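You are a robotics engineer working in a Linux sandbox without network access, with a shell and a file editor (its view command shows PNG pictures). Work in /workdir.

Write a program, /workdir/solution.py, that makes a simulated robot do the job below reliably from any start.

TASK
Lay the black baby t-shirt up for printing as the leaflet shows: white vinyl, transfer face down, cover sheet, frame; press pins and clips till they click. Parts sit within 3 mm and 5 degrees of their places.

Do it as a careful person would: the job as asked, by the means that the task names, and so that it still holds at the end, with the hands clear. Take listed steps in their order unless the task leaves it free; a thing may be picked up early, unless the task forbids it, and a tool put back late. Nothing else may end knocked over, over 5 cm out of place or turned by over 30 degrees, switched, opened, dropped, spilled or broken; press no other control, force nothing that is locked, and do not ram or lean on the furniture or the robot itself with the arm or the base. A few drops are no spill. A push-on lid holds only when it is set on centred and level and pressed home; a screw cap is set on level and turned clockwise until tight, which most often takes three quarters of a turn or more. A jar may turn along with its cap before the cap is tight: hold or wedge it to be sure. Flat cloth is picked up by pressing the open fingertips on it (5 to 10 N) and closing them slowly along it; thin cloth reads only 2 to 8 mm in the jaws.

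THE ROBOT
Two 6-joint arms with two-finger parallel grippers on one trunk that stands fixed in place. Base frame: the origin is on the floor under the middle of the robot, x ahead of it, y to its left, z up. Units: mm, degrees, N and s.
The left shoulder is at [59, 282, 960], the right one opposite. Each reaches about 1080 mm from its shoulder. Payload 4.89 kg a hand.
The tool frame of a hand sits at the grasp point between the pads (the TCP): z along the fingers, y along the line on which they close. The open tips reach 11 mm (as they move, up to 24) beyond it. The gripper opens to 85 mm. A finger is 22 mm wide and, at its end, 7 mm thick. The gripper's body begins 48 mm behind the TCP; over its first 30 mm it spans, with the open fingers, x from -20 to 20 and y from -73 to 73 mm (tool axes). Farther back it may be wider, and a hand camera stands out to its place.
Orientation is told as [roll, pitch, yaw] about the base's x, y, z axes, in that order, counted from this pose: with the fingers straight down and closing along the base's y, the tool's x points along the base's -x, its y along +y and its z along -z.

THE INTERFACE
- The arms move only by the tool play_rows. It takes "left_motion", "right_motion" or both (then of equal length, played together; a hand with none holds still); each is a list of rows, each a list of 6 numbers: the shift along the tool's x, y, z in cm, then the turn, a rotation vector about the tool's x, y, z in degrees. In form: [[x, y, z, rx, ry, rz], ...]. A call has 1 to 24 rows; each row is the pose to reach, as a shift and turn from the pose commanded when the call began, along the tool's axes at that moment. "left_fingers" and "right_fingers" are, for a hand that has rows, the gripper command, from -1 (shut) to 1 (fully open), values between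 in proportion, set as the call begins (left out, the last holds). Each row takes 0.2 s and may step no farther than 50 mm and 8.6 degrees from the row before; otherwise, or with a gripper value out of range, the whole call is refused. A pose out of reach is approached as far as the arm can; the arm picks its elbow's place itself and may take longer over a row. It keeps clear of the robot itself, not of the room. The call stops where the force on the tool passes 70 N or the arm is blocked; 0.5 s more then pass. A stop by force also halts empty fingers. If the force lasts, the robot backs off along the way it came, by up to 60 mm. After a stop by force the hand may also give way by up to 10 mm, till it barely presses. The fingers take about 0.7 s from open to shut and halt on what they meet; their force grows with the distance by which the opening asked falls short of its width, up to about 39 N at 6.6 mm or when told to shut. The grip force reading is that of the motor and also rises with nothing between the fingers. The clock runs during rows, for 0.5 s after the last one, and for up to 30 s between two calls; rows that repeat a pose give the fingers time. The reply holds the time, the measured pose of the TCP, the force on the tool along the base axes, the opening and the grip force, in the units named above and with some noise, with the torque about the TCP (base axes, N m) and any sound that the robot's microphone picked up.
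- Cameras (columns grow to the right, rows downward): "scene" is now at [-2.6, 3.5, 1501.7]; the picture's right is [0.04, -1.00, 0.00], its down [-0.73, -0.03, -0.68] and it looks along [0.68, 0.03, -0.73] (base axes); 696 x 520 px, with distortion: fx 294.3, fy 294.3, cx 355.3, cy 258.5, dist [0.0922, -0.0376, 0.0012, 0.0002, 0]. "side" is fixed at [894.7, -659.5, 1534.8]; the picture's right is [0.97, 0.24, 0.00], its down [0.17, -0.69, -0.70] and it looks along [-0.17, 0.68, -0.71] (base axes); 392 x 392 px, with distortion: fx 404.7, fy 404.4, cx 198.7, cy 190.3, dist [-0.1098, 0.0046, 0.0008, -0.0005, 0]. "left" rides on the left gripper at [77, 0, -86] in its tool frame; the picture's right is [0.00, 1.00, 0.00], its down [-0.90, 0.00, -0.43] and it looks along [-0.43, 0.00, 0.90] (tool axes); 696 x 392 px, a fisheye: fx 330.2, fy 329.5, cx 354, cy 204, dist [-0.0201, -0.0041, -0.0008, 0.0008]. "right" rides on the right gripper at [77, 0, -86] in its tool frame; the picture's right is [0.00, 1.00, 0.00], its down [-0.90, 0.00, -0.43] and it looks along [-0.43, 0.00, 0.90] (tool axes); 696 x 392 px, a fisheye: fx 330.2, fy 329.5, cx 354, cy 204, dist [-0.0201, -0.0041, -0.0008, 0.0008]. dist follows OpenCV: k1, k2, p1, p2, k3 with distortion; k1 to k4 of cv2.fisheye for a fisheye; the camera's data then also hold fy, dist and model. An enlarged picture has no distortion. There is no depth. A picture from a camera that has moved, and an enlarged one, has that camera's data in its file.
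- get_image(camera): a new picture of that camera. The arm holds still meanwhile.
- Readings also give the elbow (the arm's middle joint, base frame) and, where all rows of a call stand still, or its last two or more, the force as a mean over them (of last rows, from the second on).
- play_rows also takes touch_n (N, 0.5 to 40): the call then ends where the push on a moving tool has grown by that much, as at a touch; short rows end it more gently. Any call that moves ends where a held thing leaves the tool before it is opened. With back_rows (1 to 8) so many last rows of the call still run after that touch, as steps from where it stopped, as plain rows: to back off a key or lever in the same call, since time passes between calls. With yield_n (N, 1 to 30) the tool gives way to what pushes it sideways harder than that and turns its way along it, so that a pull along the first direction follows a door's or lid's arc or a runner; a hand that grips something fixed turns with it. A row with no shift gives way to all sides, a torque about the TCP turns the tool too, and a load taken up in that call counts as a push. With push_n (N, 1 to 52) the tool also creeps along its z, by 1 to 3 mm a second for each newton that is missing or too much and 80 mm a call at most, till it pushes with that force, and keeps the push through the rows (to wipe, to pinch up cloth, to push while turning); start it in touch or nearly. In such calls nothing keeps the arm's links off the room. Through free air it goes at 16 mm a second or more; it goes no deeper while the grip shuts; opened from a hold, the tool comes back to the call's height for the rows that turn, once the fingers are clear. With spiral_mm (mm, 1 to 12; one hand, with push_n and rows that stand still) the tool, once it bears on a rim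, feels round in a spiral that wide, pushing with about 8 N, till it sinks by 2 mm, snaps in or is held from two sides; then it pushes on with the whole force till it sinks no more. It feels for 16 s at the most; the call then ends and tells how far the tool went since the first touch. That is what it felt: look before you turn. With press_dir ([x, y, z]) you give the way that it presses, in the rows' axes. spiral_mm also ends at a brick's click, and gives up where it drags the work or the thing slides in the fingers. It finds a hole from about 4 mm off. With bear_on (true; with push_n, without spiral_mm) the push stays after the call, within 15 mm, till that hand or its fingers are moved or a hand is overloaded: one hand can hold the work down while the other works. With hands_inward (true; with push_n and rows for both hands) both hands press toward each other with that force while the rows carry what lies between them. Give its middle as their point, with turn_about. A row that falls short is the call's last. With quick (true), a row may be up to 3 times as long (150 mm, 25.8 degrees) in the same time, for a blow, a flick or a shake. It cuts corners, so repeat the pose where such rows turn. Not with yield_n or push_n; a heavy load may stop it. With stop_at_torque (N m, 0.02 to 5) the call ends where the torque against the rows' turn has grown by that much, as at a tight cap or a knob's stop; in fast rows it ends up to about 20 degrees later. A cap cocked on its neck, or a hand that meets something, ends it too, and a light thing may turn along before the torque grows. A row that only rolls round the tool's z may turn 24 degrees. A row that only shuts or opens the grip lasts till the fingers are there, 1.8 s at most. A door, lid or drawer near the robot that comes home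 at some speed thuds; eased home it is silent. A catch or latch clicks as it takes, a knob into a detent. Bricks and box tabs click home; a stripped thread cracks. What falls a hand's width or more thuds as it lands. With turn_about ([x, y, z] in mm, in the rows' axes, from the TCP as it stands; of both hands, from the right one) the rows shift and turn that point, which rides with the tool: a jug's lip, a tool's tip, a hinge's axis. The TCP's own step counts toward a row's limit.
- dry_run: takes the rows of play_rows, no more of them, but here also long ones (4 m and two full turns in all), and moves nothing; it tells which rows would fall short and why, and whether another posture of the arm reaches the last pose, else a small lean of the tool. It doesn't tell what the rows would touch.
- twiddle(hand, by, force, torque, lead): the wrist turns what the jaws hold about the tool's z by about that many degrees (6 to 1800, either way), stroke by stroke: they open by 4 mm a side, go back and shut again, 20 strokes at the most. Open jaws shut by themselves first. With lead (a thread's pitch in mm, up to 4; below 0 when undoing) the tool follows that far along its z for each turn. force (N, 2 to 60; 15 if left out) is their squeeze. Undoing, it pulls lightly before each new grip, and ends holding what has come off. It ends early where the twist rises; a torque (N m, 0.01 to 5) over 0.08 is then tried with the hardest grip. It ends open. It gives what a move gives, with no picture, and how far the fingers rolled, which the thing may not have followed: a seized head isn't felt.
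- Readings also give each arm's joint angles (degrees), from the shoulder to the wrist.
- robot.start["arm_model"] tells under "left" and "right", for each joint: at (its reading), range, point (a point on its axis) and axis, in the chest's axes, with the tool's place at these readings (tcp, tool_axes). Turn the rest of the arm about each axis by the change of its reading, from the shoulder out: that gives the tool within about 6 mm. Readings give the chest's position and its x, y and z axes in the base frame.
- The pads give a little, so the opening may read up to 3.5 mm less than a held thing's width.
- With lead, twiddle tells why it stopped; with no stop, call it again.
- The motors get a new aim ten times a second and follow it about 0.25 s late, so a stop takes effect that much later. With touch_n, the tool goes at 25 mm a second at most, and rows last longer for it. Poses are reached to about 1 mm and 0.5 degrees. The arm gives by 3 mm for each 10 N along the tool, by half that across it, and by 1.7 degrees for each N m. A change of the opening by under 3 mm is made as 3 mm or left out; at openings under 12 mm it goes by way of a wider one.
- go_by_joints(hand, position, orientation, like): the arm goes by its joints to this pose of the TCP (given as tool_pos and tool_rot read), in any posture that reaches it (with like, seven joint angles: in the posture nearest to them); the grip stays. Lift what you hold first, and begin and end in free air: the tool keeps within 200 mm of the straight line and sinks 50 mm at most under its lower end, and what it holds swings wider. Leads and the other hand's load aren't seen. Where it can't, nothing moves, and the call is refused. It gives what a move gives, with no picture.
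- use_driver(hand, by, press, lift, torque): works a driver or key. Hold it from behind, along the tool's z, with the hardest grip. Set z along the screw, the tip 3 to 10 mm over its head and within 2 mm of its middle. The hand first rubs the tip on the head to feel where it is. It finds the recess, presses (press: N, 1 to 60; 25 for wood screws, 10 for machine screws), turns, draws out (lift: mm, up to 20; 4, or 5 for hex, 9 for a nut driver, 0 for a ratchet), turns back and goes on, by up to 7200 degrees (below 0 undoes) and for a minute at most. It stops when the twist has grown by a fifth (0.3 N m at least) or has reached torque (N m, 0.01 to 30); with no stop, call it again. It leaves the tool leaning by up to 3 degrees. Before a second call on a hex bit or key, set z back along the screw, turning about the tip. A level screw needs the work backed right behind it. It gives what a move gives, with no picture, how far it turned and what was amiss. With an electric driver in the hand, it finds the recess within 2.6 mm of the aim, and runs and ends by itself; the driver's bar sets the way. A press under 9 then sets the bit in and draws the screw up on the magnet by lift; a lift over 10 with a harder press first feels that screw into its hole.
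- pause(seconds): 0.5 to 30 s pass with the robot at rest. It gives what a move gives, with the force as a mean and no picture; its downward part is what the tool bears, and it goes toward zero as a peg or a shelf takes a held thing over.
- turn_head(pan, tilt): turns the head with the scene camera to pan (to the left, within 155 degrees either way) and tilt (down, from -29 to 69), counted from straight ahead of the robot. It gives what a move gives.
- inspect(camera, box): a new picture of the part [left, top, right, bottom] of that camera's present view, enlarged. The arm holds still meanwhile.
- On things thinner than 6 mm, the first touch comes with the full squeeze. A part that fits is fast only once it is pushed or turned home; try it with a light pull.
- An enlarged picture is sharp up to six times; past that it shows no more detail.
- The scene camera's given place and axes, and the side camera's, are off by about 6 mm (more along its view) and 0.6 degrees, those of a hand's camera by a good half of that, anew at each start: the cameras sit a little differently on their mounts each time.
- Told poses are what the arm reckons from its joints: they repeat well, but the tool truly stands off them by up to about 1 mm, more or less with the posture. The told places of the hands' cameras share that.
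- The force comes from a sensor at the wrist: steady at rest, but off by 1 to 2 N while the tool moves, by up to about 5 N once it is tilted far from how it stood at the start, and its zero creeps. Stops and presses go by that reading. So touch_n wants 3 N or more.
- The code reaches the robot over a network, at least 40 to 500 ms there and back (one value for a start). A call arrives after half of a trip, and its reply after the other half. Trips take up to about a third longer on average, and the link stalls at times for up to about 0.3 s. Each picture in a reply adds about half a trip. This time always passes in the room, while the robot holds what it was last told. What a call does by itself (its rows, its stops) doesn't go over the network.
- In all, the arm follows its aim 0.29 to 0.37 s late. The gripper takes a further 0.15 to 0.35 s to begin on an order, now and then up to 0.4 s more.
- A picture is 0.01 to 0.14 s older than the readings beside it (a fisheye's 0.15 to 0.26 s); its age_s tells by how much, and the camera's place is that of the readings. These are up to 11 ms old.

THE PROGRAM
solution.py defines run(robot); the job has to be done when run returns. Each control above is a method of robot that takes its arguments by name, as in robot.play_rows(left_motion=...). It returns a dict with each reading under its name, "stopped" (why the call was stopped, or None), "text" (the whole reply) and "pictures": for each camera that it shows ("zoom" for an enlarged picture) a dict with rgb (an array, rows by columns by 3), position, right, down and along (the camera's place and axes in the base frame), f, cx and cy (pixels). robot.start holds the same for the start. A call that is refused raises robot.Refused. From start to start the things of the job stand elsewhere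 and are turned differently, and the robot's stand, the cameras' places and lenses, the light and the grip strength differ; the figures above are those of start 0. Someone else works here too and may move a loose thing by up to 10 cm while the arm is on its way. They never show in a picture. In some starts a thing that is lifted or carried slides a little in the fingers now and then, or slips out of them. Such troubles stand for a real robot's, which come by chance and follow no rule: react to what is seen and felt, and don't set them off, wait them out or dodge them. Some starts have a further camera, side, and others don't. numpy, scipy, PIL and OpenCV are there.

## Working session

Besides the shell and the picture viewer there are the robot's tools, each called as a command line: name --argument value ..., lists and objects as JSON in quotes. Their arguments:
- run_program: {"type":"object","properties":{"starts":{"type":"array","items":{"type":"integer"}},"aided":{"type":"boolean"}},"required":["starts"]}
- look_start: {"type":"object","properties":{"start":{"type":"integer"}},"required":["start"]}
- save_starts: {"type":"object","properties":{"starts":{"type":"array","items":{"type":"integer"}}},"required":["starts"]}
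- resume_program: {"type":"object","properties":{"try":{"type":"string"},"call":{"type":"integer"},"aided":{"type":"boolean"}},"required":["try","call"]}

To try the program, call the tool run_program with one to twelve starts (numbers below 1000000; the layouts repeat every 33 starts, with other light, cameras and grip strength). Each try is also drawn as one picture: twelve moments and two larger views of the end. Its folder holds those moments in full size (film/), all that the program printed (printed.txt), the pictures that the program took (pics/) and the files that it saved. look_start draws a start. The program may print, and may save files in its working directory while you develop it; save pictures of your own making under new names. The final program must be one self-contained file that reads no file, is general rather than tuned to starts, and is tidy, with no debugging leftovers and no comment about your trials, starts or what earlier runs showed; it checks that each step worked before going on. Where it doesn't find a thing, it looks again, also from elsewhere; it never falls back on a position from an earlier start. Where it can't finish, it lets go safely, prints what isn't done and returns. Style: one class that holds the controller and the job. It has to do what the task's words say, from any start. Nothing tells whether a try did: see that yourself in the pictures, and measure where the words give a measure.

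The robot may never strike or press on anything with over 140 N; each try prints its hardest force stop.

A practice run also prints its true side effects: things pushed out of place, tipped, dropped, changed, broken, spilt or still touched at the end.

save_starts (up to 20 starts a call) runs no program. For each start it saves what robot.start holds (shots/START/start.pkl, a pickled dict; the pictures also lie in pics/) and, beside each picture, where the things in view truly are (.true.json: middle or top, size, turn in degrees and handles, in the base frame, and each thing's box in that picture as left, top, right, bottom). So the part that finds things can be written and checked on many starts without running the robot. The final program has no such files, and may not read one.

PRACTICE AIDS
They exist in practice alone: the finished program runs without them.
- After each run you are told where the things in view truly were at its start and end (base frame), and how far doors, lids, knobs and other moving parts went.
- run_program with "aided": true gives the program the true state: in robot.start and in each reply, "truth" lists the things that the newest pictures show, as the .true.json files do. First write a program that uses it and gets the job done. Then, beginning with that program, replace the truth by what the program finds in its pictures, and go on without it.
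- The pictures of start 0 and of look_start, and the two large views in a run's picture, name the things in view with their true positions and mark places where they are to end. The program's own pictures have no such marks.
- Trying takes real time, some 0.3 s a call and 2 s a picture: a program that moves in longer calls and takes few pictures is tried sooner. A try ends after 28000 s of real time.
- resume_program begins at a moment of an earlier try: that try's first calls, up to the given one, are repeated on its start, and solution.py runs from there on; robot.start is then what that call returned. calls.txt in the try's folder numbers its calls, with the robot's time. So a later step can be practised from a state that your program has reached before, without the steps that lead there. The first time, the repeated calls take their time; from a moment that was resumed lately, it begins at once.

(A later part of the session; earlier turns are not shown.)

```bash
cd /workdir && cat src/60_plan.py
```

```text
    # ------------------------------------------------------------------ planning

    @classmethod
    def resting(cls, posture):
        """A thing's pose on the table, in a level frame there; a pin rests on its collar and its tip."""
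        if posture == "pin":
            return cls.pose((0, 0, 5.8), (0, 95.1, 0)) @ cls.pose((0, 0, -cls.PIN_LENGTH / 2))
        if posture == "clip on its side":
            return cls.pose((-cls.CLIP_HEIGHT / 2, 0, cls.CLIP_RADIUS), (0, 90, 0))
        return cls.pose((0, 0, cls.CLIP_HEIGHT), (180, 0, 0)) if posture == "clip upside down" else np.eye(4)

    @classmethod
    def posture(cls, name, pose):
        """The kind of a thing and, for a clip that isn't upright, how it lies."""
        if cls.kind(name) != "clip" or pose[2, 2] > 0.7:
            return cls.kind(name)
        return "clip on its side" if pose[2, 2] > -0.7 else "clip upside down"

    @classmethod
    def upright_grip(cls, floor, top, yaw, lean, aside=0.0, width=0.0):
        """The tool pose round something upright at the origin, with the fingers' lowest edge at a height."""
        height = floor + 11 * abs(np.sin(np.radians(lean)))
        along = aside - np.tan(np.radians(lean)) * max(top - height, 0) / 2
        return cls.level(0, 0, 0, yaw) @ cls.tool_pose((along, 0, height), 0, lean, opening=width)

    @classmethod
    def lying_grip(cls, station, slope, flip, length=PIN_LENGTH):
        """The tool pose across a lying pin or clip, this far from its foot; slope > 0 leans toward its top."""
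        sine, cosine = np.sin(np.radians(slope)), np.cos(np.radians(slope))
        along = station - length / 2 - 11 * cosine * np.clip(slope / 25, -1, 1)
        return cls.tool_pose((along, 0, 0.8 + 11 * abs(sine)), flip, -slope if flip else slope)

    @classmethod
    def tab_grips(cls, kind, any_way):
        """Grips on a flat part's tabs: by their faces or, if any way will do, by their edges."""
        floor = cls.FLAT[kind]["thick"] + 2.5
        for (x, y, turn, width, gauge, top), flip, lean in itertools.product(
                cls.FLAT[kind]["tabs"], (0, 180), range(-48, 49, 8)):
            tab = cls.level(x, y, 0, turn)
            grip = tab @ cls.upright_grip(floor, top, flip, lean)
            yield abs(lean) / 4 + 2 * (x * grip[0, 0] > 0), grip, 18.0, gauge
            for aside in (0, -4, 4, -8, 8, -9.5, 9.5) if any_way and gauge > 2 else ():
                yield (8 + abs(lean) / 4 + abs(aside), tab @ cls.upright_grip(floor, top, flip + 90, lean, aside, width),
                       width + 10.0, width)

    @classmethod
    def clip_grips(cls, any_way):
        for yaw, lean, aside, floor in itertools.product(range(0, 360, 10), range(-30, 41, 10), (0, -3, 3, -6, 6),
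                                                         (4, 10) if any_way else (4,)):
            if floor + 11 * abs(np.sin(np.radians(lean))) < 14:
                yield (abs(lean) / 2 + 1.5 * abs(aside) + floor - 4,
                       cls.upright_grip(floor, cls.CLIP_HEIGHT, yaw, lean, aside), 26.0, 16.0)

    @classmethod
    def tipping_grips(cls, posture):
        """Slanting grips by which a clip is turned from its side to upright, or from upside down to its side."""
        own = np.linalg.inv(cls.resting("clip on its side"))
        for slope, flip in itertools.product(range(30, 66, 5), (0, 180)):
            grip = cls.lying_grip(22 * np.cos(np.radians(slope)) + 2, slope, flip, cls.CLIP_HEIGHT)
            yield abs(slope - 50) / 3, grip if posture == "clip on its side" else own @ grip, 26.0, 16.0

    @classmethod
    def pin_grips(cls, any_way):
        """Slanting grips by which a pin can be stood up or, if any way will do, also others across it or end to end."""
        if not any_way:
            for station, slope, flip in itertools.product((31, 34, 37, 40), range(30, 61, 5), (0, 180)):
                if station - 22 * np.cos(np.radians(slope)) + 6 * np.sin(np.radians(slope)) > 18:
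                    yield abs(station - 34) / 3, cls.lying_grip(station, slope, flip), 20.0, 8.0
            return
        for station, slope, flip in itertools.product(range(-6, 51, 4), range(-50, 51, 10), (0, 180)):
            ends = station - 11 * np.cos(np.radians(slope)) * (np.clip(slope / 25, -1, 1) + np.array([1, -1]))
            if 4 < station + 10 * (slope == 0) and station - 10 * (slope == 0) < 43:
                cost = abs(station - 22) / 4 + abs(slope) / 5
                yield cost, cls.lying_grip(station, slope, flip), 22.0, 13.0
                if (ends[0] > 18 and slope > -15) or (ends[1] < 9.5 and slope < 15):
                    yield cost + 3, cls.lying_grip(station, slope, flip), 13.0, 8.0
        for station, roll, flip in itertools.product((-6, -2), (-15, 15), (0, 180)):
            tips = (station - cls.PIN_LENGTH / 2, 3.3 * np.tan(np.radians(-roll if flip else roll)), 4.4)
            yield 18, cls.tool_pose(tips, flip, 0, roll), 13.0, 8.0
        for skew, aside, lean, flip in itertools.product(range(-20, 21, 4), range(-9, 10), (0, -5, 5), (90, 270)):
            worst = abs(aside) + cls.PIN_LENGTH / 2 * abs(np.sin(np.radians(skew)))
            if worst < 10:
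                yield (10 + abs(skew) / 3 + worst ** 2 / 8 + abs(lean),
                       cls.upright_grip(0.8, 0, flip + skew, lean, aside, cls.PIN_LENGTH), 58.0, cls.PIN_LENGTH)

    @classmethod
    @functools.cache
    def grips(cls, posture, any_way):
        """Grips on a resting thing, without a hand, the best first: those by which it can be laid or, if asked, any."""
        if posture in cls.FLAT:
            found = cls.tab_grips(posture, any_way)
        elif posture in cls.ROUND:
            found = (cls.pin_grips if posture == "pin" else cls.clip_grips)(any_way)
        else:
            found = cls.tipping_grips(posture)
        back = np.linalg.inv(cls.resting(posture))
        return sorted((cls.Hold(cost, None, back @ grip, opening, width) for cost, grip, opening, width in found),
                      key=lambda hold: hold.cost)

    def lifts(self, name, out=(0, 0, 0)):
        """The shifts of the hand as it comes down to a resting thing and as it lifts it."""
        heights = (0, 20, self.HOVER, self.HOVER + 30 * (name in self.FLAT))
        shifts = {(0, 0, height) for height in heights[:3]} | {(*out[:2], height) for height in heights}
        return sorted(shifts, key=lambda shift: shift[2])

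    def ease(self, hand, tools, opening, clutter, shifts):
        """A cost for how tight a hand finds these poses, each shifted in all these ways; infinite if too tight."""
        costs = np.full(len(tools), np.inf)
        spare = self.reach(hand, tools)
        index = np.flatnonzero(spare > 6)
        gap = np.full(len(index), 100.0)
        for shift in shifts:
            if len(index):
                gap = np.minimum(gap, self.room(hand, tools[index] + self.pose(shift) - np.eye(4), opening, clutter))
                index, gap = index[gap > self.margin], gap[gap > self.margin]
        costs[index] = 20 / gap + np.maximum(50 - spare[index], 0) / 8
        return costs

    def holds(self, name, grips, pose, clutter, shifts):
        """Holds that either hand can take with these grips on a thing at a pose, the best first."""
        found = []
        for hand in self.HANDS:
            count = len(found)
            for first in range(0, len(grips), 120):
                for opening in {grip.opening for grip in grips[first:first + 120]}:
                    group = [grip._replace(hand=hand) for grip in grips[first:first + 120] if grip.opening == opening]
                    costs = self.ease(hand, pose @ np.array([hold.grip for hold in group]), opening, clutter, shifts)
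                    found += [hold._replace(cost=hold.cost + cost + self.distrust(name, hold))
                              for hold, cost in zip(group, costs) if cost < np.inf]
                if sum(hold.cost < group[-1].cost + 5 for hold in found[count:]) > 25:
                    break
        return sorted(found, key=lambda hold: hold.cost)

    def distrust(self, name, hold):
        """A cost for the holds like this one that have gone wrong on a thing."""
        return 8.0 * sum(other == name and failed.hand == hold.hand and np.abs(failed.grip - hold.grip)[:3, :3].max() < 0.3
                         for other, failed in self.failed)

    def varied(self, holds, count):
        """The best few of the holds for each hand, none much like another."""
        chosen = {hand: [] for hand in self.HANDS}
        for hold in holds:
            others = chosen[hold.hand]
            if len(others) < count and all(np.abs(hold.grip - other.grip)[:3, :3].max() > 0.2 for other in others):
                others.append(hold)
        return sum(chosen.values(), [])

    def best_holds(self, holds, poses, clutter, shifts):
        """For each of a thing's poses, the least cost of one of the holds there, and which it is."""
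        costs = np.array([hold.cost + self.ease(hold.hand, poses @ hold.grip, hold.opening, clutter, shifts)
                          for hold in holds])
        return costs.min(0), costs.argmin(0)

    def reach_costs(self, holds, poses):
        """The same by the arms' reach alone."""
        spare = np.array([self.reach(hold.hand, poses @ hold.grip) for hold in holds])
        costs = np.where(spare > 6, np.maximum(60 - spare, 0) / 6, np.inf) + [[hold.cost] for hold in holds]
        return costs.min(0)

    def places(self, name):
        """The poses in which a part may end."""
        kind, platen = self.kind(name), self.things["platen"]
        if kind in self.FLAT:
            turns = (0, 180) if kind == "frame" else (0,)
            return np.array([platen @ self.level(0, 0, self.FLAT[kind]["seat"], turn) for turn in turns])
        spots, height = (self.PIN_HOLES, -self.PIN_STUB) if kind == "pin" else (self.POSTS, self.CLIP_SEAT)
        taken = [self.things[other][:2, 3] for other in self.laid if self.kind(other) == kind]
        return np.array([platen @ self.level(x, y, height, turn) for x, y in spots for turn in range(0, 360, 15)
                         if all(np.linalg.norm(self.apply(platen, (x, y, 0))[:2] - other) > 20 for other in taken)])

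    def lay_with(self, name, hold, clutter):
        """The hold with the cost of laying the part by it added, and the place that is easiest."""
        goals = self.places(name)
        tools = goals @ hold.grip
        costs = self.ease(hold.hand, tools, hold.opening, clutter, self.lifts(name))
        costs += np.degrees(np.arccos(np.clip(-tools[:, 2, 2], -1, 1))) / 20
        return hold._replace(cost=hold.cost + costs.min()), goals[costs.argmin()]

    def way_out(self, name, pose, clutter):
        """The level shift that draws a resting thing clear of what overhangs it at the platen, or None."""
        balls = self.carried(pose[None], self.filling(name, 5.0))[0]
        platen = self.things["platen"]
        overhang = np.vstack([self.shape("platen", platen)[:1]] + [self.shape(part, self.things[part]) for part in self.laid])
        overhang[:, 14] = 200
        balls = balls[balls[:, 2] < platen[2, 3] - 6]
        if not len(balls) or self.gaps(balls, overhang).min() > 3:
            return np.zeros(3)
        others = np.vstack([self.furniture, clutter[self.gaps(np.c_[clutter[:, 9:12], 0 * clutter[:, 0]], overhang) > 0]])
        least = min(self.gaps(balls + (0, 0, 2.5, 0), others).min() - 0.5, 1.5)
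        ways = [np.array([np.cos(angle), np.sin(angle), 0, 0]) for angle in np.radians(np.arange(0, 360, 15))]
        for distance in range(2, 70, 2):
            ways = [way for way in ways if self.gaps(balls + distance * way + (0, 0, 2.5, 0), others).min() > least]
            gaps = [self.gaps(balls + distance * way, overhang).min() for way in ways]
            if ways and max(gaps) > 4:
                return distance * ways[np.argmax(gaps)][:3]
        return None

    def takes(self, name, pose, clutter, any_way):
        """The holds by which a resting thing can be lifted, and its way out."""
        out = self.way_out(name, pose, clutter)
        if out is None:
            return [], None
        return self.holds(name, self.grips(self.posture(name, pose), any_way), pose, clutter, self.lifts(name, out)), out

    def plan_lay(self, name, pose, clutter):
        """Moves straight to the part's place, the best first."""
        if self.posture(name, pose) != self.kind(name):
            return []
        holds, out = self.takes(name, pose, clutter, False)
        options = [self.lay_with(name, hold, clutter) for hold in (self.varied(holds, 6) if "clip" in name else holds[:40])]
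        return [self.Move("lay", hold, goal, out) for hold, goal in sorted(options, key=lambda option: option[0].cost)
                if hold.cost < np.inf]

    def free_space(self, name, clutter, keep_clear=None):
        """A function that tells how far a resting thing, at each of many poses, is from all else on the table."""
        step, half = 3.0, np.array(self.TABLE_HALF)
        grid = np.dstack(np.meshgrid(*[np.arange(-h, h + step, step) for h in half], [0.4], indexing="ij"))
        points = self.apply(self.table, grid)
        free = self.gaps(np.dstack([points, np.zeros(points.shape[:2])]), np.vstack([self.furniture, clutter]))
        free = np.minimum(free, (half - np.abs(grid[..., :2])).min(2))
        if keep_clear is not None:
            free = np.minimum(free, cKDTree(keep_clear[:, :2]).query(points[..., :2])[0] - 15)
        balls = self.filling(name, 12.0)
        balls = balls[np.unique(self.apply(self.resting(self.kind(name)), balls[:, :3])[:, :2].round(), axis=0,
                                return_index=True)[1]]

        def clearance(poses):
            at = self.carried(np.linalg.inv(self.table) @ poses, balls)
            cells = np.clip(np.round((at[..., :2] + half) / step).astype(int), 0, np.subtract(free.shape, 1))
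            return (free[cells[..., 0], cells[..., 1]] - at[..., 3]).min(1)
        return clearance

    def plan_shift(self, name, pose, clutter, keep_clear=None):
        """Moves to a free spot on the table from which the part can be laid, the best first."""
        holds, out = self.takes(name, pose, clutter, True)
        return [self.Move("shift", hold, spot, out)
                for hold, spot in self.spots(name, pose, self.varied(holds, 8), clutter, keep_clear)]

    def spots(self, name, pose, holds, clutter, keep_clear=None):
        """Pairs of one of the holds and a free spot where it can set the part down, the best first."""
        kind = "clip on its side" if self.posture(name, pose) == "clip upside down" else self.kind(name)
        onward = self.varied([grip._replace(hand=hand) for grip in self.grips(kind, False) for hand in self.HANDS],
                             4 if kind == "clip" else 30) if holds else []
        if keep_clear is None and kind == self.kind(name):
            onward = [self.lay_with(name, hold, clutter)[0] for hold in onward]
            onward = [hold for hold in onward if hold.cost < np.inf]
        if not onward:
            return []
        clearance = self.free_space(name, clutter, keep_clear)
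        step, least = (12, 7) if kind in self.FLAT else (25, 16)
        places = np.array(list(itertools.product(*[np.arange(50 - h, h - 49, step) for h in self.TABLE_HALF])))
        spots, costs = [], []
        for yaw in range(0, 360, 15):
            poses = np.tile(self.level(0, 0, 0, yaw), (len(places), 1, 1))
            poses[:, :2, 3] = places
            poses = self.table @ poses @ self.resting(kind)
            free = clearance(poses)
            spots.append(poses[free > least])
            costs.append(20 * least / np.minimum(free[free > least], 3.5 * least))
        spots = np.concatenate(spots)
        if not len(spots):
            return []
        costs = np.concatenate(costs) + np.linalg.norm(spots[:, :3, 3] - pose[:3, 3], axis=1) / 60
        guess = costs + self.reach_costs(holds, spots) + self.reach_costs(onward, spots)
        order = np.argsort(guess)[:min(np.isfinite(guess).sum(), 1500)]
        options = []
        for first in range(0, len(order), 60):
            index = order[first:first + 60]
            there, which = self.best_holds(holds, spots[index], clutter, self.lifts(name))
            index, which, there = index[there < np.inf], which[there < np.inf], there[there < np.inf]
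            if len(index):
                totals = costs[index] + there + self.best_holds(onward, spots[index], clutter, self.lifts(name))[0]
                options += [option for option in zip(totals, which, index) if option[0] < np.inf]
            if len(options) > 10:
                break
        return [(holds[which], spots[index]) for _, which, index in sorted(options)]

    @classmethod
    @functools.cache
    def presses(cls):
        """Ways to set the fingertips on the shirt's cloth, for dragging it."""
        x0, x1, y0, y1, _, top = cls.CLOTH
        found = []
        for x, y, yaw, lean, opening in itertools.product(
                np.linspace(x0 + 14, x1 - 14, 5), np.linspace(y0 + 14, y1 - 14, 5), range(0, 360, 15),
                range(-48, 49, 12), (0.0, 44.0)):
            grip = cls.level(x, y, 0, yaw) @ cls.upright_grip(top, 0, 0, lean, width=opening)
            tips = cls.apply(cls.level(x, y, 0, yaw), [(0, -opening / 2, 0), (0, opening / 2, 0)])[:, :2]
            if np.all((tips > (x0 + 12, y0 + 12)) & (tips < (x1 - 12, y1 - 12))):
                off_centre = np.hypot(x - (x0 + x1) / 2, y - (y0 + y1) / 2)
                found.append(cls.Hold(abs(lean) / 8 + off_centre / 8 + 5 * (opening == 0), None, grip, opening, 0.0))
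        return sorted(found, key=lambda hold: hold.cost)

    def plan_drag(self, name, pose, clutter):
        """Straight drags of the shirt under the fingertips to where it can be gripped, the best first."""
        if name != "shirt":
            return []
        clearance = self.free_space(name, clutter)
        start = clearance(pose[None])[0]
        lengths, shifts = np.arange(10.0, 300, 10), []
        for heading in np.radians(np.arange(0, 360, 5)):
            way = np.outer(lengths, (np.cos(heading), np.sin(heading), 0))
            free = clearance(np.array([self.shifted(pose, shift) for shift in way]))
            fine = np.cumprod(free >= np.minimum(start - 2.5 + lengths / 30, 8)).astype(bool)
            shifts += [(length / 25 + 40 / np.clip(free[:i + 1], 2, 20).mean(), shift)
                       for i, (length, shift) in enumerate(zip(lengths[fine], way[fine]))]
        if not shifts:
            return []
        goals = np.array([self.shifted(pose, shift) for _, shift in shifts])
        grips = self.varied([grip._replace(hand=hand) for grip in self.grips(name, True) for hand in self.HANDS], 40)
        costs = np.array([cost for cost, _ in shifts])
        guess = costs + self.reach_costs(grips, goals)
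        order = np.argsort(guess)[:min(np.isfinite(guess).sum(), 200)]
        if not len(order):
            return []
        totals = costs[order] + self.best_holds(grips, goals[order], clutter, self.lifts(name))[0]
        presses = self.holds(name, self.presses(), pose, np.vstack([clutter, self.shape(name, pose)[-1:]]), self.lifts(name)[:3])
        moves = []
        for index in order[np.argsort(totals)[:min(np.isfinite(totals).sum(), 10)]]:
            shift = shifts[index][1] * min(1.0, self.DRAG_STEP / np.linalg.norm(shifts[index][1]))
            way = [shift / 2, shift, shift + (0, 0, self.HOVER)]
            moves += [self.Move("drag", press, self.shifted(pose, shift), np.zeros(3)) for press in self.varied(presses, 12)
                      if self.ease(press.hand, (pose @ press.grip)[None], press.opening, clutter, way)[0] < np.inf]
            if len(moves) > 5:
                return sorted(moves, key=lambda move: move.hold.cost)
        return moves

    def swept(self, name, pose, move):
        """Balls that fill the room that a move takes up near the table."""
        poses = [self.shifted(pose, share * move.out) for share in np.linspace(0, 1, 12)] + [move.goal]
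        tools = np.array([pose, poses[-2], move.goal]) @ move.hold.grip
        balls = np.vstack([self.carried(np.array(poses), self.filling(name)).reshape(-1, 4),
                           self.carried(tools, self.gripper(move.hold.opening)).reshape(-1, 4)])
        return balls[balls[:, 2] - balls[:, 3] < self.table[2, 3] + 30]

    def carry_height(self, name, goal):
        """How far over its goal a carried thing arrives."""
        if name in self.FLAT:
            return self.table[2, 3] + self.lifts(name)[-1][2] - goal[2, 3]
        return self.HOVER + 10 * (goal[2, 2] > 0.5)

    def passable(self, name, moves):
        """The first of the moves for which there are free ways to the thing and on with it, or None."""
        pose = self.things[name]
        for move in moves[:3] + moves[3::4][:5]:
            hand, grip, opening = move.hold[1:4]
            if self.route(hand, self.tool(hand), self.raised(pose @ grip, self.HOVER), opening) is None:
                continue
            lifted = self.shifted(pose @ grip, self.lifts(name, move.out)[-1])
            over = self.raised(move.goal @ grip, self.carry_height(name, move.goal))
            load = self.load(name, np.linalg.inv(grip))
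            if move.how == "drag" or self.route(hand, lifted, over, move.hold.width, load, (name,)) is not None:
                return move
        return None

    def next_move(self, name):
        """What to move next, and how, to get a part laid: the part itself or a pin or clip in its way."""
        pose = self.things[name]
        if self.posture(name, pose) == "clip upside down":
            turned = [pose @ self.level(0, 0, 0, yaw) for yaw in range(0, 360, 30)]
            pose = self.things[name] = max(turned, key=lambda pose: len(self.takes(name, pose, self.clutter(name), True)[0]))
        small = [other for other in self.things
                 if self.kind(other) in self.ROUND and other != name and other not in self.laid]
        for margin, planners in itertools.product(self.MARGINS, ((self.plan_lay, self.plan_shift), (self.plan_drag,))):
            self.margin = margin
            for planner in planners:
                move = self.passable(name, planner(name, pose, self.clutter(name)))
                if move:
                    return name, move
            for planner in planners if small else ():
                for move in planner(name, pose, self.clutter(name, *small))[:1]:
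                    swept = self.swept(name, pose, move)
                    gaps = {other: self.gaps(swept, self.shape(other, self.things[other])).min() for other in small}
                    for other in sorted((other for other in small if gaps[other] < 18), key=gaps.get):
                        aside = self.passable(other, self.plan_shift(other, self.things[other], self.clutter(other), swept))
                        if aside:
                            return other, aside
        return name, None

    def hemmed_in(self):
        """The loose clips that no hand could take once the flat parts lie on the platen."""
        stack = [self.shape(name, self.places(name)[0]) for name in self.FLAT]
        stack = np.vstack(stack + [self.shape("platen", self.things["platen"])])
        clips = [name for name, pose in self.things.items() if self.posture(name, pose) == "clip"]
        return [name for name in clips
                if not any(hold.cost < 30 for hold in self.holds(name, self.grips("clip", False), self.things[name],
                                                                 stack, self.lifts(name)))]
```

```bash
cd /workdir && cat src/70_skills.py src/90_run.py
```

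```text
    # ------------------------------------------------------------------ measuring a part

    def corners(self, name, pose, margin):
        """Points round a thing, for a picture to take in."""
        signs = np.array(list(itertools.product((-1, 1), repeat=3)))
        return np.vstack([(signs * (row[12:15] + [margin, margin, 0])) @ row[:9].reshape(3, 3).T + row[9:12]
                          for row in self.shape(name, pose)])

    def loose(self, kind=None):
        """The parts that are still to be laid: all, or those of one kind."""
        return [name for name in self.PARTS if name not in self.laid and kind in (None, self.kind(name))]

    def restock(self):
        """Looks the table over, from other places if need be, till every loose part is found."""
        views = []
        for _ in range(3):
            views = self.survey(views) + views
            missing = self.take_stock(views)
            self.say("stock", missing, {n: self.middle(n, p)[:2].round().tolist() for n, p in self.things.items() if n not in self.laid})
            if not missing or (self.laid and self.kind(self.loose()[0]) not in map(self.kind, missing)):
                return

    def locate(self, name):
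        """Measures a loose part from close by; after a mishap from several sides, since it may then lie anyhow."""
        kind, views, flat = self.kind(name), [], name in self.FLAT
        near = self.middle(name, self.things[name])
        plain = near[2] < self.table[2, 3] + (2 if flat else 10) and all(self.kind(other) != kind for other, _ in self.failed)
        for _ in range(4):
            span = (115 if flat else 40) + 35 * (not plain or len(views) > 0)
            views.append(self.look(self.patch(self.level(*near), (-span, span, -span, span)),
                                   distance=260.0 if flat else 220.0, unlike=views))
            pose = None
            if plain and flat:
                pose = self.spot_flat(name, views[-1:], near)
            elif plain:
                found = self.spot_small(kind, views[-1], (name,), near, span)
                pose = max(found, key=lambda item: item[0])[1] if found else None
                if pose is not None and kind == "pin" and self.collar_seen(views[-1], pose) < 1.5:
                    pose = None
            if (pose is None or self.posture(name, pose) != kind) and len(views) > 1:
                pose = self.seek_flat(name, views, near) if flat else self.seek_small(name, views, near, 130)
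            if pose is not None and (len(views) > 1 or self.posture(name, pose) == kind):
                self.things[name] = pose
                self.spy(name)
                return
        raise self.Astray(f"the {name} is not where it was")

    def borne_out(self, view, name, pose, screens):
        """The share of a flat part's edges that a picture bears out, along its less certain axis."""
        own, pixels, normals, strength = self.trace(view, name, pose, 1.5, screens)
        at, depth = self.project(view, self.apply(pose, own))
        agree = (np.abs(np.sum((at - pixels) * normals, axis=1)) * depth / view["f"] < 0.7) & (strength > 0.3)
        moved = [np.abs(np.sum((self.project(view, self.apply(pose, own + axis))[0] - at) * normals, axis=1))
                 for axis in np.eye(3)[:2]]
        return min(agree[group].sum() / max(group.sum(), 10) for group in (moved[0] > moved[1], moved[0] <= moved[1]))

    def remeasure(self, name, hand):
        """Measures a resting part with the hand that is over it, unless other things hide it."""
        kind, pose, screens = self.kind(name), self.things[name], self.screens(name)
        view = self.picture(hand, self.corners(name, pose, 8))
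        if kind in self.ROUND:
            eye = self.camera(view)[:3, 3]
            edges = self.apply(pose, self.outline(name, self.apply(np.linalg.inv(pose), eye))[:, :3])
            if np.mean(self.sample(view, edges[None])[1] & ~self.screened(eye, edges, screens)) < 0.55:
                self.say("remeasure", name, "hidden")
                return
        if kind == "pin":
            pose, share = self.fit_pin(view, pose, screens)
        elif kind == "clip":
            turn = 4 if self.posture(name, pose) == "clip on its side" else 0.02
            pose, share = self.fit([view], name, pose, [3, 3, 0.3, 0.02, 0.02, turn], (3.5, 2, 1.2, 1), screens)
        else:
            screens = screens if self.tilt_of(pose) < 1 else self.furniture
            pose = self.fit([view], name, pose, [3, 3, 0.7, 0.05, 0.05, 1.5], (3.5, 2, 1.2, 1), screens)[0]
            share = self.borne_out(view, name, pose, screens)
        self.say("remeasure", name, round(share, 2), self.twist(np.linalg.inv(self.things[name]) @ pose))
        if share < 0.22:
            raise self.Setback(f"the {name} is not where it was")
        self.things[name] = pose

    def check_hold(self, view=None):
        """Checks that the held part still sits in the fingers and, if it is flat, measures how."""
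        name, hand = self.held["name"], self.held["hand"]
        tool = self.tool(hand)
        if abs(self.opening(hand) - self.held["width"]) > 1.5:
            raise self.Setback(f"the {name} has shifted in the fingers")
        if name not in self.FLAT:
            return
        view = view or self.picture(hand, self.corners(name, tool @ self.held["pose"], 8))
        pose, share = None, 0.3
        for slide, swing in ((0, 0), (5, 0), (10, 0), (2, 8), (2, -8), (8, 8), (8, -8)):
            guess = self.raised(tool @ self.pose(turn=(0, swing, 0)) @ self.held["pose"], -slide)
            fitted = self.fit([view], name, guess, [2, 0.3 + self.held["width"] / 12, 2, 2.5, 4, 1], (7, 4, 2, 1.2, 1), axes=tool)
            if fitted[1] > share + 0.03 * (pose is not None):
                pose, share = fitted
            if share > 0.85:
                break
        if pose is None:
            raise self.Setback(f"the {name} is not in the fingers as it should be")
        self.say("hold", round(share, 2), self.twist(np.linalg.inv(tool @ self.held["pose"]) @ pose))
        self.held["pose"] = np.linalg.inv(tool) @ pose
        self.spy()

    def sight_platen(self, hand, view, screens):
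        """The platen's pose as one picture shows it."""
        pose, share = self.fit([view], "platen", self.platen[hand], [1, 1, 0.5, 0.02, 0.02, 0.3], (2.5, 1.5, 1), screens)
        self.say("platen", round(share, 2), self.twist(np.linalg.inv(self.platen[hand]) @ pose))
        return pose if share > 0.4 else self.platen[hand]

    # ------------------------------------------------------------------ taking and carrying

    def come_over(self, name, hold):
        """Brings a hand down to just over its hold on a resting thing; returns that hold's pose."""
        self.travel(hold.hand, self.raised(self.things[name] @ hold.grip, self.HOVER), hold.opening)
        self.remeasure(name, hold.hand)
        tool = self.things[name] @ hold.grip
        over = self.shifted(tool, 26 * self.things[name][:3, 2]) if name in self.FLAT else self.raised(tool, 26)
        if self.line(hold.hand, over) or self.settle(hold.hand, over):
            raise self.Setback(f"the hand was stopped over the {name}")
        return tool

    def pick(self, name, move):
        """Grips a resting part and lifts it."""
        hold, hand, kind = move.hold, move.hold.hand, self.kind(name)
        tool = self.come_over(name, hold)
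        pose = self.things[name]
        slack = (self.tip_reach(hold.opening) - self.tip_reach(hold.width)) * tool[2, 2]
        touched = self.feel(hand, self.raised(tool, -3.5 - slack if kind == "pin" else 0.0))
        self.say("down", touched is not None, self.tool(hand)[:3, 3] - tool[:3, 3], self.force(hand))
        if touched and self.tool(hand)[2, 3] > tool[2, 3] + {"pin": 2.5, "clip": 4.0}.get(kind, 6.0):
            raise self.Setback(f"the fingers met something over the {name}")
        if kind == "pin":
            pose = self.raised(pose, self.tool(hand)[2, 3] - tool[2, 3] + 0.8 + slack)
            if slack > 1:
                self.rows(hand, [self.raised(self.tool(hand), slack + 0.5)] * 2)
        self.set_fingers(hand, hold.width - 5 if hold.width > 40 else 0.0)
        self.say("width", self.state[hand + "_width"], self.state[hand + "_grip_force"], self.force(hand))
        held = np.linalg.inv(self.tool(hand)) @ pose
        held[1, 3] = np.linalg.inv(hold.grip)[1, 3]
        if not self.gripping(hold):
            self.set_fingers(hand, hold.opening)
            raise self.Setback(f"the fingers missed the {name}")
        self.held = dict(name=name, hand=hand, pose=held, hold=hold, width=self.opening(hand),
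                         origin=self.shifted(self.things.pop(name), move.out))
        start = self.tool(hand)
        if np.any(move.out):
            self.line(hand, self.raised(start, 3), step=2.0)
            self.line(hand, self.shifted(start, move.out + (0, 0, 3)), step=3.0)
        start = self.shifted(start, move.out)
        self.line(hand, self.raised(start, 14), step=4.0)
        self.line(hand, self.raised(start, self.lifts(name)[-1][2]))
        self.say("lifted", self.opening(hand), self.force(hand), self.state[hand + "_wrist_torque"])
        self.check_hold()

    def gripping(self, hold):
        """Whether the fingers' opening fits a hold."""
        return max(0.35 * hold.width, hold.width - 7) < self.opening(hold.hand) < hold.width + 3

    def carry_pose(self, pose):
        """The tool pose that puts the held part at a pose."""
        return pose @ np.linalg.inv(self.held["pose"])

    def let_go(self):
        """Opens the fingers and lifts the hand off."""
        held, self.held = self.held, None
        hand = held["hand"]
        self.things[held["name"]] = self.tool(hand) @ held["pose"]
        self.set_fingers(hand, held["hold"].opening)
        self.rise(hand, self.HOVER)

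    def set_down(self, goal, check=True):
        """Puts the held thing on the table."""
        name, hand = self.held["name"], self.held["hand"]
        self.travel(hand, self.raised(self.carry_pose(goal), self.carry_height(name, goal)))
        if check:
            self.check_hold()
        tool = self.carry_pose(goal)
        self.line(hand, self.raised(tool, 24))
        self.feel(hand, self.raised(tool, -4))
        self.say("set down", self.tool(hand)[:3, 3] - tool[:3, 3])
        self.let_go()
        self.things[name] = goal

    def drag(self, name, move):
        """Presses the fingertips on a thing and draws it along the table."""
        hand, shift = move.hold.hand, move.goal[:3, 3] - self.things[name][:3, 3]
        tool = self.come_over(name, move.hold)
        zero = self.force(hand)[2]
        if not self.feel(hand, self.raised(tool, -5)) or self.tool(hand)[2, 3] > tool[2, 3] + 3:
            raise self.Setback(f"the fingertips did not land on the {name}")
        for _ in range(6):
            missing = 10 - (self.force(hand)[2] - zero)
            if missing < 2:
                break
            self.rows(hand, [self.raised(self.tool(hand), -0.3 * missing)] * 2)
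        self.say("drag", self.tool(hand)[2, 3] - tool[2, 3], self.force(hand))
        self.line(hand, self.shifted(self.tool(hand), shift), step=4.0)
        self.say("dragged", self.force(hand))
        self.things[name] = self.shifted(self.things[name], shift)
        self.rise(hand, self.HOVER)

    # ------------------------------------------------------------------ laying and pressing home

    def aim_flat(self, place, height):
        """Measures the held flat part and the platen in one picture; returns the tool pose for a height over a place."""
        name, hand = self.held["name"], self.held["hand"]
        pose = self.tool(hand) @ self.held["pose"]
        view = self.picture(hand, np.vstack([self.corners(name, pose, 5), self.corners("platen", self.platen[hand], 0)]))
        self.check_hold(view)
        platen = self.sight_platen(hand, view, np.vstack([self.clutter("platen"), self.shape(name, pose)]))
        return self.carry_pose(self.raised(platen @ place, height))

    def lay_flat(self, goal):
        """Lowers the held flat part to its place on the platen."""
        name, hand = self.held["name"], self.held["hand"]
        place = np.linalg.inv(self.things["platen"]) @ goal
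        entry = self.PIN_TOP + 4 - place[2, 3]
        self.travel(hand, self.carry_pose(self.raised(self.platen[hand] @ place, self.carry_height(name, goal))))
        if name == "pad":
            # Squeezed, the pad's near edge stands out farther than its corner marks allow.
            entry, place = 9.0, place @ self.level(0, -2.2, 0)
        self.line(hand, self.aim_flat(place, entry + 8), step=6.0)
        tool = self.aim_flat(place, 0.0)
        self.line(hand, self.raised(tool, entry), step=6.0)
        self.settle(hand, self.raised(tool, entry), 0.4)
        self.feel(hand, self.raised(tool, -6), 4.0, 1.2)
        for _ in range(4):
            self.say("laid", self.twist(np.linalg.inv(self.platen[hand] @ place) @ self.tool(hand) @ self.held["pose"]), self.force(hand))
            if self.tool(hand)[2, 3] < tool[2, 3] + 4.5:
                break
            if not self.wiggle(hand, self.raised(tool, -6), 8.0):
                self.feel(hand, self.raised(tool, -6), 4.0, 1.2)
        else:
            self.rise(hand, 58 - self.tool(hand)[2, 3] + tool[2, 3] - place[2, 3])
            raise self.Setback(f"the {name} does not go down")
        self.let_go()
        goal = self.platen[hand] @ np.linalg.inv(self.things["platen"]) @ goal
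        views = [self.picture(hand, self.corners(name, goal, 8))]
        views.append(self.look(self.corners(name, goal, 8), (hand,), 220.0, views))
        if not self.rests(views, name, goal):
            raise self.Setback(f"the {name} does not lie in its place")
        self.things[name] = goal
        self.spy(name)

    def rests(self, views, name, place):
        """Whether pictures show a flat part lying in its place."""
        pose, share = self.fit(views, name, place, [2, 2, 3, 2, 2, 1], (4, 2, 1.2, 1))
        error = np.linalg.inv(place) @ pose
        highest = self.patch(error, self.FLAT[name]["plates"][0], 2)[:, 2].max()
        allowed = (3.0 if name == "pad" else 5.5) + 0.5 * sum(other == name for other, _ in self.failed)
        self.say("rests", round(share, 2), self.twist(error), round(highest, 1))
        return share > 0.45 and np.linalg.norm(error[:2, 3]) < 2.5 and abs(self.yaw_of(error)) < 2.5 and highest < allowed

    def press(self, hand, seat, rim):
        """Presses down ever harder toward a height of the hand, but not on what bears above the rim's; True at a click."""
        zero, self.heard = self.force(hand)[2], ""
        log = []  # dev
        if self.feel(hand, self.raised(self.tool(hand), seat - 4 - self.tool(hand)[2, 3]), 4.0, 1.0):
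            for _ in range(24):
                push, height = self.force(hand)[2] - zero, self.tool(hand)[2, 3]
                log.append(f"{push:.0f}@{height - seat:.1f}")  # dev
                if self.clicked() or push > (16 if height > rim else 50) or height < seat - 3.5:
                    break
                self.rows(hand, [self.raised(self.tool(hand), -depth) for depth in (1.0, 2.0, 2.0)])
        self.say("   push", *log)
        return self.clicked()

    def clicked(self):
        return re.search(r"heard:.*(snap|click)", self.heard) is not None

    def insert(self, tool, entry):
        """Feels for the place of the held pin or clip, which is home at this tool pose, and presses; True at a click."""
        name, hand = self.held["name"], self.held["hand"]
        rim = tool[2, 3] + entry - 2.5
        if not self.line(hand, self.raised(tool, entry + 22)) and not self.feel(hand, self.raised(tool, entry + 3), step=3.0):
            for aside in self.SEARCH:
                over = self.shifted(tool, (*aside, entry + 3))
                self.line(hand, over)
                self.settle(hand, over, 0.4)
                clicked = self.press(hand, tool[2, 3], rim)
                if clicked or self.tool(hand)[2, 3] < rim:
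                    return clicked
                self.line(hand, over)
        self.rise(hand, self.HOVER - entry)
        raise self.Setback(f"the {name} does not find its place")

    def push_home(self, goal):
        """Sets the held pin into its hole or the held clip onto its post and presses till it clicks."""
        name, hand = self.held["name"], self.held["hand"]
        entry = self.PIN_STUB if self.kind(name) == "pin" else self.POST_TOP - self.CLIP_SEAT
        place = self.platen[hand] @ np.linalg.inv(self.things["platen"]) @ goal
        self.travel(hand, self.raised(self.carry_pose(place), self.carry_height(name, goal)))
        self.check_hold()
        try:
            clicked = self.insert(self.carry_pose(place), entry)
            self.say("pushed", clicked, self.twist(np.linalg.inv(place) @ self.tool(hand) @ self.held["pose"]), self.opening(hand))
            self.ease_off(hand)
            self.let_go()
        except self.Setback:
            if self.held:
                raise
            clicked = False
            self.rise(hand, self.HOVER)
        self.things[name] = goal
        if not clicked and not self.press_on_top(name, entry):
            raise self.Setback(f"the {name} did not click")

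    def press_on_top(self, name, entry):
        """Presses with the shut fingertips on a pin or clip that should stand in its place; returns whether it is home."""
        top = self.ROUND[self.kind(name)][-1][0]
        tips = [self.Hold(0.0, None, self.level(0, 0, 0, yaw) @ self.tool_pose((0, 3.7, top), 0), 0.0, 0.0)
                for yaw in range(0, 360, 20)]
        for hold in self.holds(name, tips, self.things[name], self.clutter(name), self.lifts(name))[:1]:
            hand = hold.hand
            tool = self.platen[hand] @ np.linalg.inv(self.things["platen"]) @ self.things[name] @ hold.grip
            self.travel(hand, self.raised(tool, self.HOVER), 0.0)
            self.line(hand, self.raised(tool, 18))
            self.settle(hand, self.raised(tool, 18))
            zero = self.force(hand)[2]
            home = self.press(hand, tool[2, 3], tool[2, 3] + entry - 2.5)
            self.say("on top", home, self.force(hand)[2] - zero, self.tool(hand)[2, 3] - tool[2, 3])
            home |= self.force(hand)[2] - zero > 45 and abs(self.tool(hand)[2, 3] - tool[2, 3]) < 2.5
            self.rise(hand, self.HOVER)
            return home
        return False

    def ease_off(self, hand, left=3.0):
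        """Takes back a downward push."""
        for _ in range(6):
            push = self.force(hand)[2] - left
            if push < 1:
                return
            self.rows(hand, [self.raised(self.tool(hand), 0.3 * push)] * 2)

    # ------------------------------------------------------------------ the job

    def choose(self, kind):
        """Of the loose parts of a kind, the one that is easiest to lay."""
        names = [name for name in self.loose(kind) if name in self.things]
        if not names:
            raise self.Astray(f"the {self.loose(kind)[0]} was not found")
        return min(names, key=lambda name: min([move.hold.cost for move in self.plan_lay(
            name, self.things[name], self.clutter(name))], default=np.inf)) if len(names) > 1 else names[0]

    def carry_out(self, name, move):
        """Makes a planned move, and notes its hold if it goes wrong."""
        self.say("MOVE", name, move.how, move.hold.hand, "lean", np.degrees(np.arcsin((self.things[name] @ move.hold.grip)[2, 0])).round(), "w", move.hold.width, "out", move.out, "from", self.show(self.things[name]), "goal", self.show(move.goal))
        try:
            if move.how == "drag":
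                self.drag(name, move)
                return
            self.pick(name, move)
            if move.how == "shift":
                self.set_down(move.goal)
                return
            (self.lay_flat if name in self.FLAT else self.push_home)(move.goal)
            self.laid.append(name)
        except self.Setback:
            self.failed.append((name, move.hold))
            self.upset = name
            raise

    def advance(self, kind):
        """Makes one move toward laying a part of a kind, or keeps a clip from being hemmed in by it."""
        for name in self.hemmed_in() if kind in ("pad", "shirt") else ():
            self.locate(name)
            move = self.passable(name, self.plan_shift(name, self.things[name], self.clutter(name)))
            if move:
                self.carry_out(name, move)
                return
        name = self.choose(kind)
        self.locate(name)
        thing, move = self.next_move(name)
        if thing != name:
            self.locate(thing)
            thing, move = self.next_move(name)
        if move is None:
            raise self.Astray(f"no way was found to take the {name}")
        self.carry_out(thing, move)

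    def clear_hands(self):
        """Puts back whatever is held, or else down where it is, and lifts both hands clear of the table."""
        with contextlib.suppress(self.Setback):
            if self.held:
                self.set_down(self.held["origin"], check=False)
        with contextlib.suppress(self.Setback):
            if self.held:
                self.feel(self.held["hand"], self.raised(self.tool(self.held["hand"]), -150), step=4.0)
                self.let_go()
        for hand in self.HANDS if self.table is not None else ():
            low = self.table[2, 3] + 95 - self.tool(hand)[2, 3]
            if low > 0:
                self.rise(hand, low)

    def review(self):
        """Looks whether every clip sits on its post, and counts those that don't as loose again."""
        doubtful, views = [name for name in self.PARTS if self.kind(name) == "clip"], []
        while doubtful and len(views) < 3:
            views.append(self.look(np.vstack([self.corners(name, self.things[name], 8) for name in doubtful]), unlike=views))
            for name in list(doubtful):
                place = self.things[name]
                pose, share = self.fit(views[-1:], name, place, [2, 2, 0.3, 0.02, 0.02, 0.02], (3.5, 2, 1.2, 1), self.screens(name))
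                self.say("review", name, round(share, 2), pose[:3, 3] - place[:3, 3])
                if share > 0.4 and np.linalg.norm(pose[:2, 3] - place[:2, 3]) < 3:
                    doubtful.remove(name)
        self.laid = [name for name in self.laid if name not in doubtful]
        if doubtful:
            raise self.Astray(f"the {doubtful[0]} is not on its post")

    def lay_up(self):
        """Lays all parts in their order; after a setback it looks again and tries anew."""
        setbacks = collections.Counter()
        for _ in range(120):
            self.checkpoint(None)
            upset, self.upset = self.upset, None
            try:
                if self.lost_track:
                    self.restock()
                    self.lost_track = False
                elif upset:
                    self.locate(upset)
                elif self.loose():
                    self.advance(self.kind(self.loose()[0]))
                else:
                    self.review()
                    return
            except self.Setback as setback:
                self.say("SETBACK", setback)
                self.clear_hands()
                self.lost_track |= isinstance(setback, self.Astray)
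                setbacks[len(self.laid)] += 1
                if setbacks[len(self.laid)] > 8:
                    raise
        raise self.Setback("it took too many moves")

    def work(self):
        """Does the job or tells what is left of it, and takes the hands away."""
        try:
            self.find_workplace()
            self.lay_up()
            print("The shirt is laid up; pins and clips have clicked home.")
        except self.Setback as setback:
            print(f"Not done: {', '.join(self.loose()) or 'the last look'}, since {setback}.")
        finally:
            self.clear_hands()
            for hand in self.HANDS:
                with contextlib.suppress(self.Setback):
                    self.park(hand)


def run(robot):
    LayUp(robot).work()
```

```bash
cd /workdir && cat devlib.py && cat off.py && cat t12.py && cat t9.py && cat ck.py && cat lg.sh
```

```text
import pickle, time, traceback
np.set_printoptions(suppress=True, precision=2, linewidth=250)
CK=None; STOP=None
class Dev(LayUp):
    def __init__(self, robot):
        if 'left' not in robot.start.get('pictures',{}) or 'right' not in robot.start['pictures']:
            robot.start['pictures']={h:dict(f=330.2,cx=354,cy=204) for h in self.HANDS}
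        super().__init__(robot); self.cks={}; self.log=[]; self.truth=[]; self.ncall=0; self.t0=time.time()
        plain=robot.inspect
        def inspect(**k):
            r=plain(**k); self.truth=r.get('truth') or []; return r
        robot.inspect=inspect
    def say(self,*a): print(f"[{self.ncall} t={self.state['time']:.0f}]",*a,flush=True,file=open('log.txt','a'))
    def note(self, r):
        self.ncall+=1
        known=('time','left_','right_','chest','head pan','left joints','right joints','hardest press')
        extra=[l for l in r['text'].split('\n') if not l.startswith(known) and 'changed by as much as was asked' not in l]
        super().note(r)
        if extra: self.say('   >>',' | '.join(extra)[:300], self.state['left_width'], self.state['right_width'])
        return r
    def enlarged(self, camera, box):
        keep={}
        def grab(rgb): keep['rgb']=rgb; return LayUp.tones(rgb)
        self.tones=grab
        v=super().enlarged(camera, box); self.ncall+=1
        v['n']=self.ncall; v['jpg']=cv2.imencode('.png',keep['rgb'])[1]
        self.log.append({**{k:x for k,x in v.items() if k not in('tones','fingers')},'tag':[f.name for f in traceback.extract_stack()][-6:-1],'things':dict(self.things),'laid':list(self.laid),'held':{k:(tuple(x) if k=='hold' else x) for k,x in self.held.items()} if self.held else None,
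            'tool':None if camera=='scene' else self.tool(camera),'opening':None if camera=='scene' else self.opening(camera),'lens_error':dict(self.lens_error),'truth':self.truth})
        return v
    def dump(self):
        pickle.dump(dict(views=self.log,lens_error=self.lens_error,platen=self.platen,table=self.table,wood=self.wood,things=self.things,laid=self.laid,cks=self.cks),open('log.pkl','wb'))
    def centre(self,name,pose):
        k=self.kind(name)
        if k in self.ROUND: return self.middle(name,pose)
        o={'pad':24.5,'shirt':28.5,'frame':0}.get(k,-10)
        return self.apply(pose,(0,o,max(t[5] for t in self.FLAT[k]['tabs'])/2))
    def spy(self,name=None):
        pose=self.things[name] if name else self.tool(self.held['hand'])@self.held['pose']
        name=name or self.held['name']; c=self.centre(name,pose)
        ts=[t for t in self.truth if self.NM.get(t['name'])==self.kind(name)]
        if ts:
            t=min(ts,key=lambda t:np.linalg.norm(t['centre']-c))
            self.say('      true-model',name,(t['centre']-c).round(1),'tilt',t['tilt'],round(self.tilt_of(pose)),'yaw',t['yaw'],round(self.yaw_of(pose)))
    def show(self,T): return np.r_[T[:3,3],self.yaw_of(T),self.tilt_of(T)].round()
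    NM={'silicone pad':'pad','black baby t-shirt':'shirt','white vinyl sheet':'vinyl','sunrise transfer card':'transfer','brown cover sheet':'cover','hold-down frame':'frame','pin block':'block','register pin':'pin','push clip':'clip'}
    KEYS=('lenses','lens_error','wood','platen','things','laid')
    def checkpoint(self,tag):
        import copy
        tag=f'c{len(self.cks)}'
        if STOP and STOP(self): raise SystemExit
        self.cks[tag]=(self.state['time'],copy.deepcopy({k:getattr(self,k) for k in self.KEYS})); self.say('==',tag,len(self.laid))
    def restore(self,blob):
        import base64
        for k,v in pickle.loads(base64.b64decode(blob)).items(): setattr(self,k,v)
        self.set_platen(self.things['platen']); self.lost_track=len(self.things)<2
from core import *
import pickle
from mm import mont
class Fake:
    def __init__(s,start): s.start=start
def job(s=0): return LayUp(Fake(pickle.load(open(f'shots/{s}/start.pkl','rb'))))
def oldview(l,opening=85):
    P=l['pic']; told=np.eye(4); told[:3,:3]=Rotation.from_matrix(np.array([P['right'],P['down'],P['along']]).T).as_matrix(); told[:3,3]=P['position']
    T=np.eye(4); T[:3,3],T[:3,:3]=l['pose']
    return dict(hand=l['h'],told=told,f=P['f'],centre=np.array([P['cx'],P['cy']]),tones=LayUp.tones(P['rgb']),tool=T,opening=opening,rgb=P['rgb'])
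def draw(J,v,name,pose,window=1.5,screens=(),crop=True,size=600,gain=True):
    own,px,n,st=J.trace(v,name,pose,window,screens); at,d=J.project(v,J.apply(pose,own))
    e=np.sum((at-px)*n,1)*d/v['f']
    im=v['rgb']; lo=np.zeros(2); k=1.
    if crop and len(at):
        c=(at.min(0)+at.max(0))/2; h=np.ptp(at,axis=0).max()/2*1.15+4; lo=c-h; k=size/(2*h)
        im=cv2.warpAffine(im,np.array([[k,0,-k*lo[0]],[0,k,-k*lo[1]]]),(size,size),flags=cv2.INTER_CUBIC)
    if gain: im=np.clip(255*(im/max(np.percentile(im,97),1)*.9)**.8,0,255).astype(np.uint8)
    im=np.ascontiguousarray(im)
    for a,ee,s in zip((at-lo)*k,e,st): cv2.circle(im,tuple((a*16).astype(int)),14,(0,255,0) if abs(ee)<.5 and s>.3 else (255,0,255),-1,cv2.LINE_AA,4)
    return im
np.set_printoptions(suppress=True,precision=2,linewidth=150)
def load(run,which=None):
    L=pickle.load(open(f'runs/{run}/log.pkl','rb')); J=job(0)
    J.lens_error.update(L['lens_error']); J.platen=L['platen']; J.wood=L['wood']; J.things=dict(L['things']); J.laid=L['laid']
    if L['table'] is not None: J.set_table(L['table'])
    for v in L['views']:
        if 'jpg' in v: v['rgb']=cv2.imdecode(v.pop('jpg'),1)
        if which is not None and not which(v): continue
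        v['tones']=LayUp.tones(v['rgb'])
        v['fingers']=np.zeros(v['rgb'].shape[:2],np.uint8) if v['tool'] is None else J.finger_mask(v,v['tool'],v['opening'])
    return J,L['views']
def sceneview(s):
    P=pickle.load(open(f'shots/{s}/start.pkl','rb'))['pictures']['scene']
    K=np.array([[P['f'],0,P['cx']],[0,P['f'],P['cy']],[0,0,1]]); rgb=cv2.undistort(P['rgb'],K,np.array(P['dist']))
    told=np.eye(4); told[:3,:3]=Rotation.from_matrix(np.array([P['right'],P['down'],P['along']]).T).as_matrix(); told[:3,3]=P['position']
    return dict(hand='scene',told=told,f=P['f'],centre=np.array([P['cx'],P['cy']]),tones=LayUp.tones(rgb),fingers=np.zeros(rgb.shape[:2],np.uint8),rgb=rgb)
def show(T): return np.r_[T[:3,3],LayUp.yaw_of(T),LayUp.tilt_of(T)]
def rgbplan(J,views,middle,half,step,screens=()):
    vs=[dict(v,tones=v['rgb'].astype(np.float32),wood=np.zeros(3)) for v in views]
    g,t,s=J.plan_view(vs,middle,half,step,screens); return g,np.clip(t,0,255).astype(np.uint8)
def truth(s):
    import json,glob
    out=[]
    for f in glob.glob(f'shots/{s}/**/*.true.json',recursive=True):
        d=json.load(open(f)); d=d if isinstance(d,list) else d.get('things',d)
        for t in d:
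            if not any(t['name']==o['name'] and t.get('centre')==o.get('centre') for o in out): out.append(t)
    return out
from off import *
import sys,time
for r in ('032_start70','032_start51'):
    J,V=load(r,lambda v:False); J.say=print
    rest={h:J.tool_pose((420,400*J.SIDE[h],1040),0) for h in J.HANDS}; J.tool=lambda h:rest[h]
    name='clip 4'; pose=J.things[name]; cl=J.clutter(name); print(pose.round(2),J.posture(name,pose), J.apply(np.linalg.inv(J.table),pose[:3,3]))
    for h in J.HANDS:
        for g in J.grips(J.posture(name,pose),True):
            T=pose@g.grip; print(h,round(g.cost,1),T[:3,2].round(2),T[:3,0].round(2),round(J.reach(h,[T])[0]),round(J.room(h,[T],26.,cl)[0],1),round(J.room(h,[T],26.)[0],1))
from t8 import *
V=len(sys.argv)>2
for r,J,name,g in cases([f'029_start{s}' for s in (66,68,71,74)]):
    if sys.argv[1] not in name: continue
    if not V: J.say=lambda *a:None
    t=time.time(); near=J.middle(name,g[0]['drop'][1]); J.things[name]=g[0]['drop'][1]
    p=J.seek_small(name,g[:3],near,110); ts=[x for v in g for x in v['truth'] if NM.get(x['name'])==J.kind(name)]
    others=[J.middle(n,q) for n,q in J.things.items() if J.kind(n)==J.kind(name) and n!=name]
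    ts=[x for x in ts if all(np.linalg.norm(x['centre']-o)>8 for o in others)]
    if not ts: print(r,name,'no truth',p is None); continue
    tr=min(ts,key=lambda x:np.linalg.norm(x['centre']-near))
    print(r,name,'h',tr['centre'][2]-J.table[2,3].round(),'away',np.linalg.norm((tr['centre']-near)[:2]).round(),'tilt',tr['tilt'],None if p is None else ((tr['centre']-centre(J,name,p)).round(1),round(J.tilt_of(p))),round(time.time()-t,1))
# usage: ck.py run tag  -> appends CK to solution.py, prints the call number
import sys,pickle,base64,re
run,tag=sys.argv[1:3]; t,st=pickle.load(open(f'runs/{run}/log.pkl','rb'))['cks'][tag]
open('solution.py','a').write(f"\nCK={base64.b64encode(pickle.dumps(st))!r}\n")
print(t); L=open(f'runs/{run}/calls.txt').read().split('\n')
for l in L:
    m=re.findall(r'[\d.]+',l)
    if len(m)>1 and abs(float(m[1])-t)<1.5: print(l[:100])
#!/bin/bash
# usage: lg.sh runprefix pattern
for d in runs/$1_*; do echo "== $d"; grep -E "$2" $d/log.txt | sed 's/ from \[.*//' | cut -c1-${3:-150}; done
```

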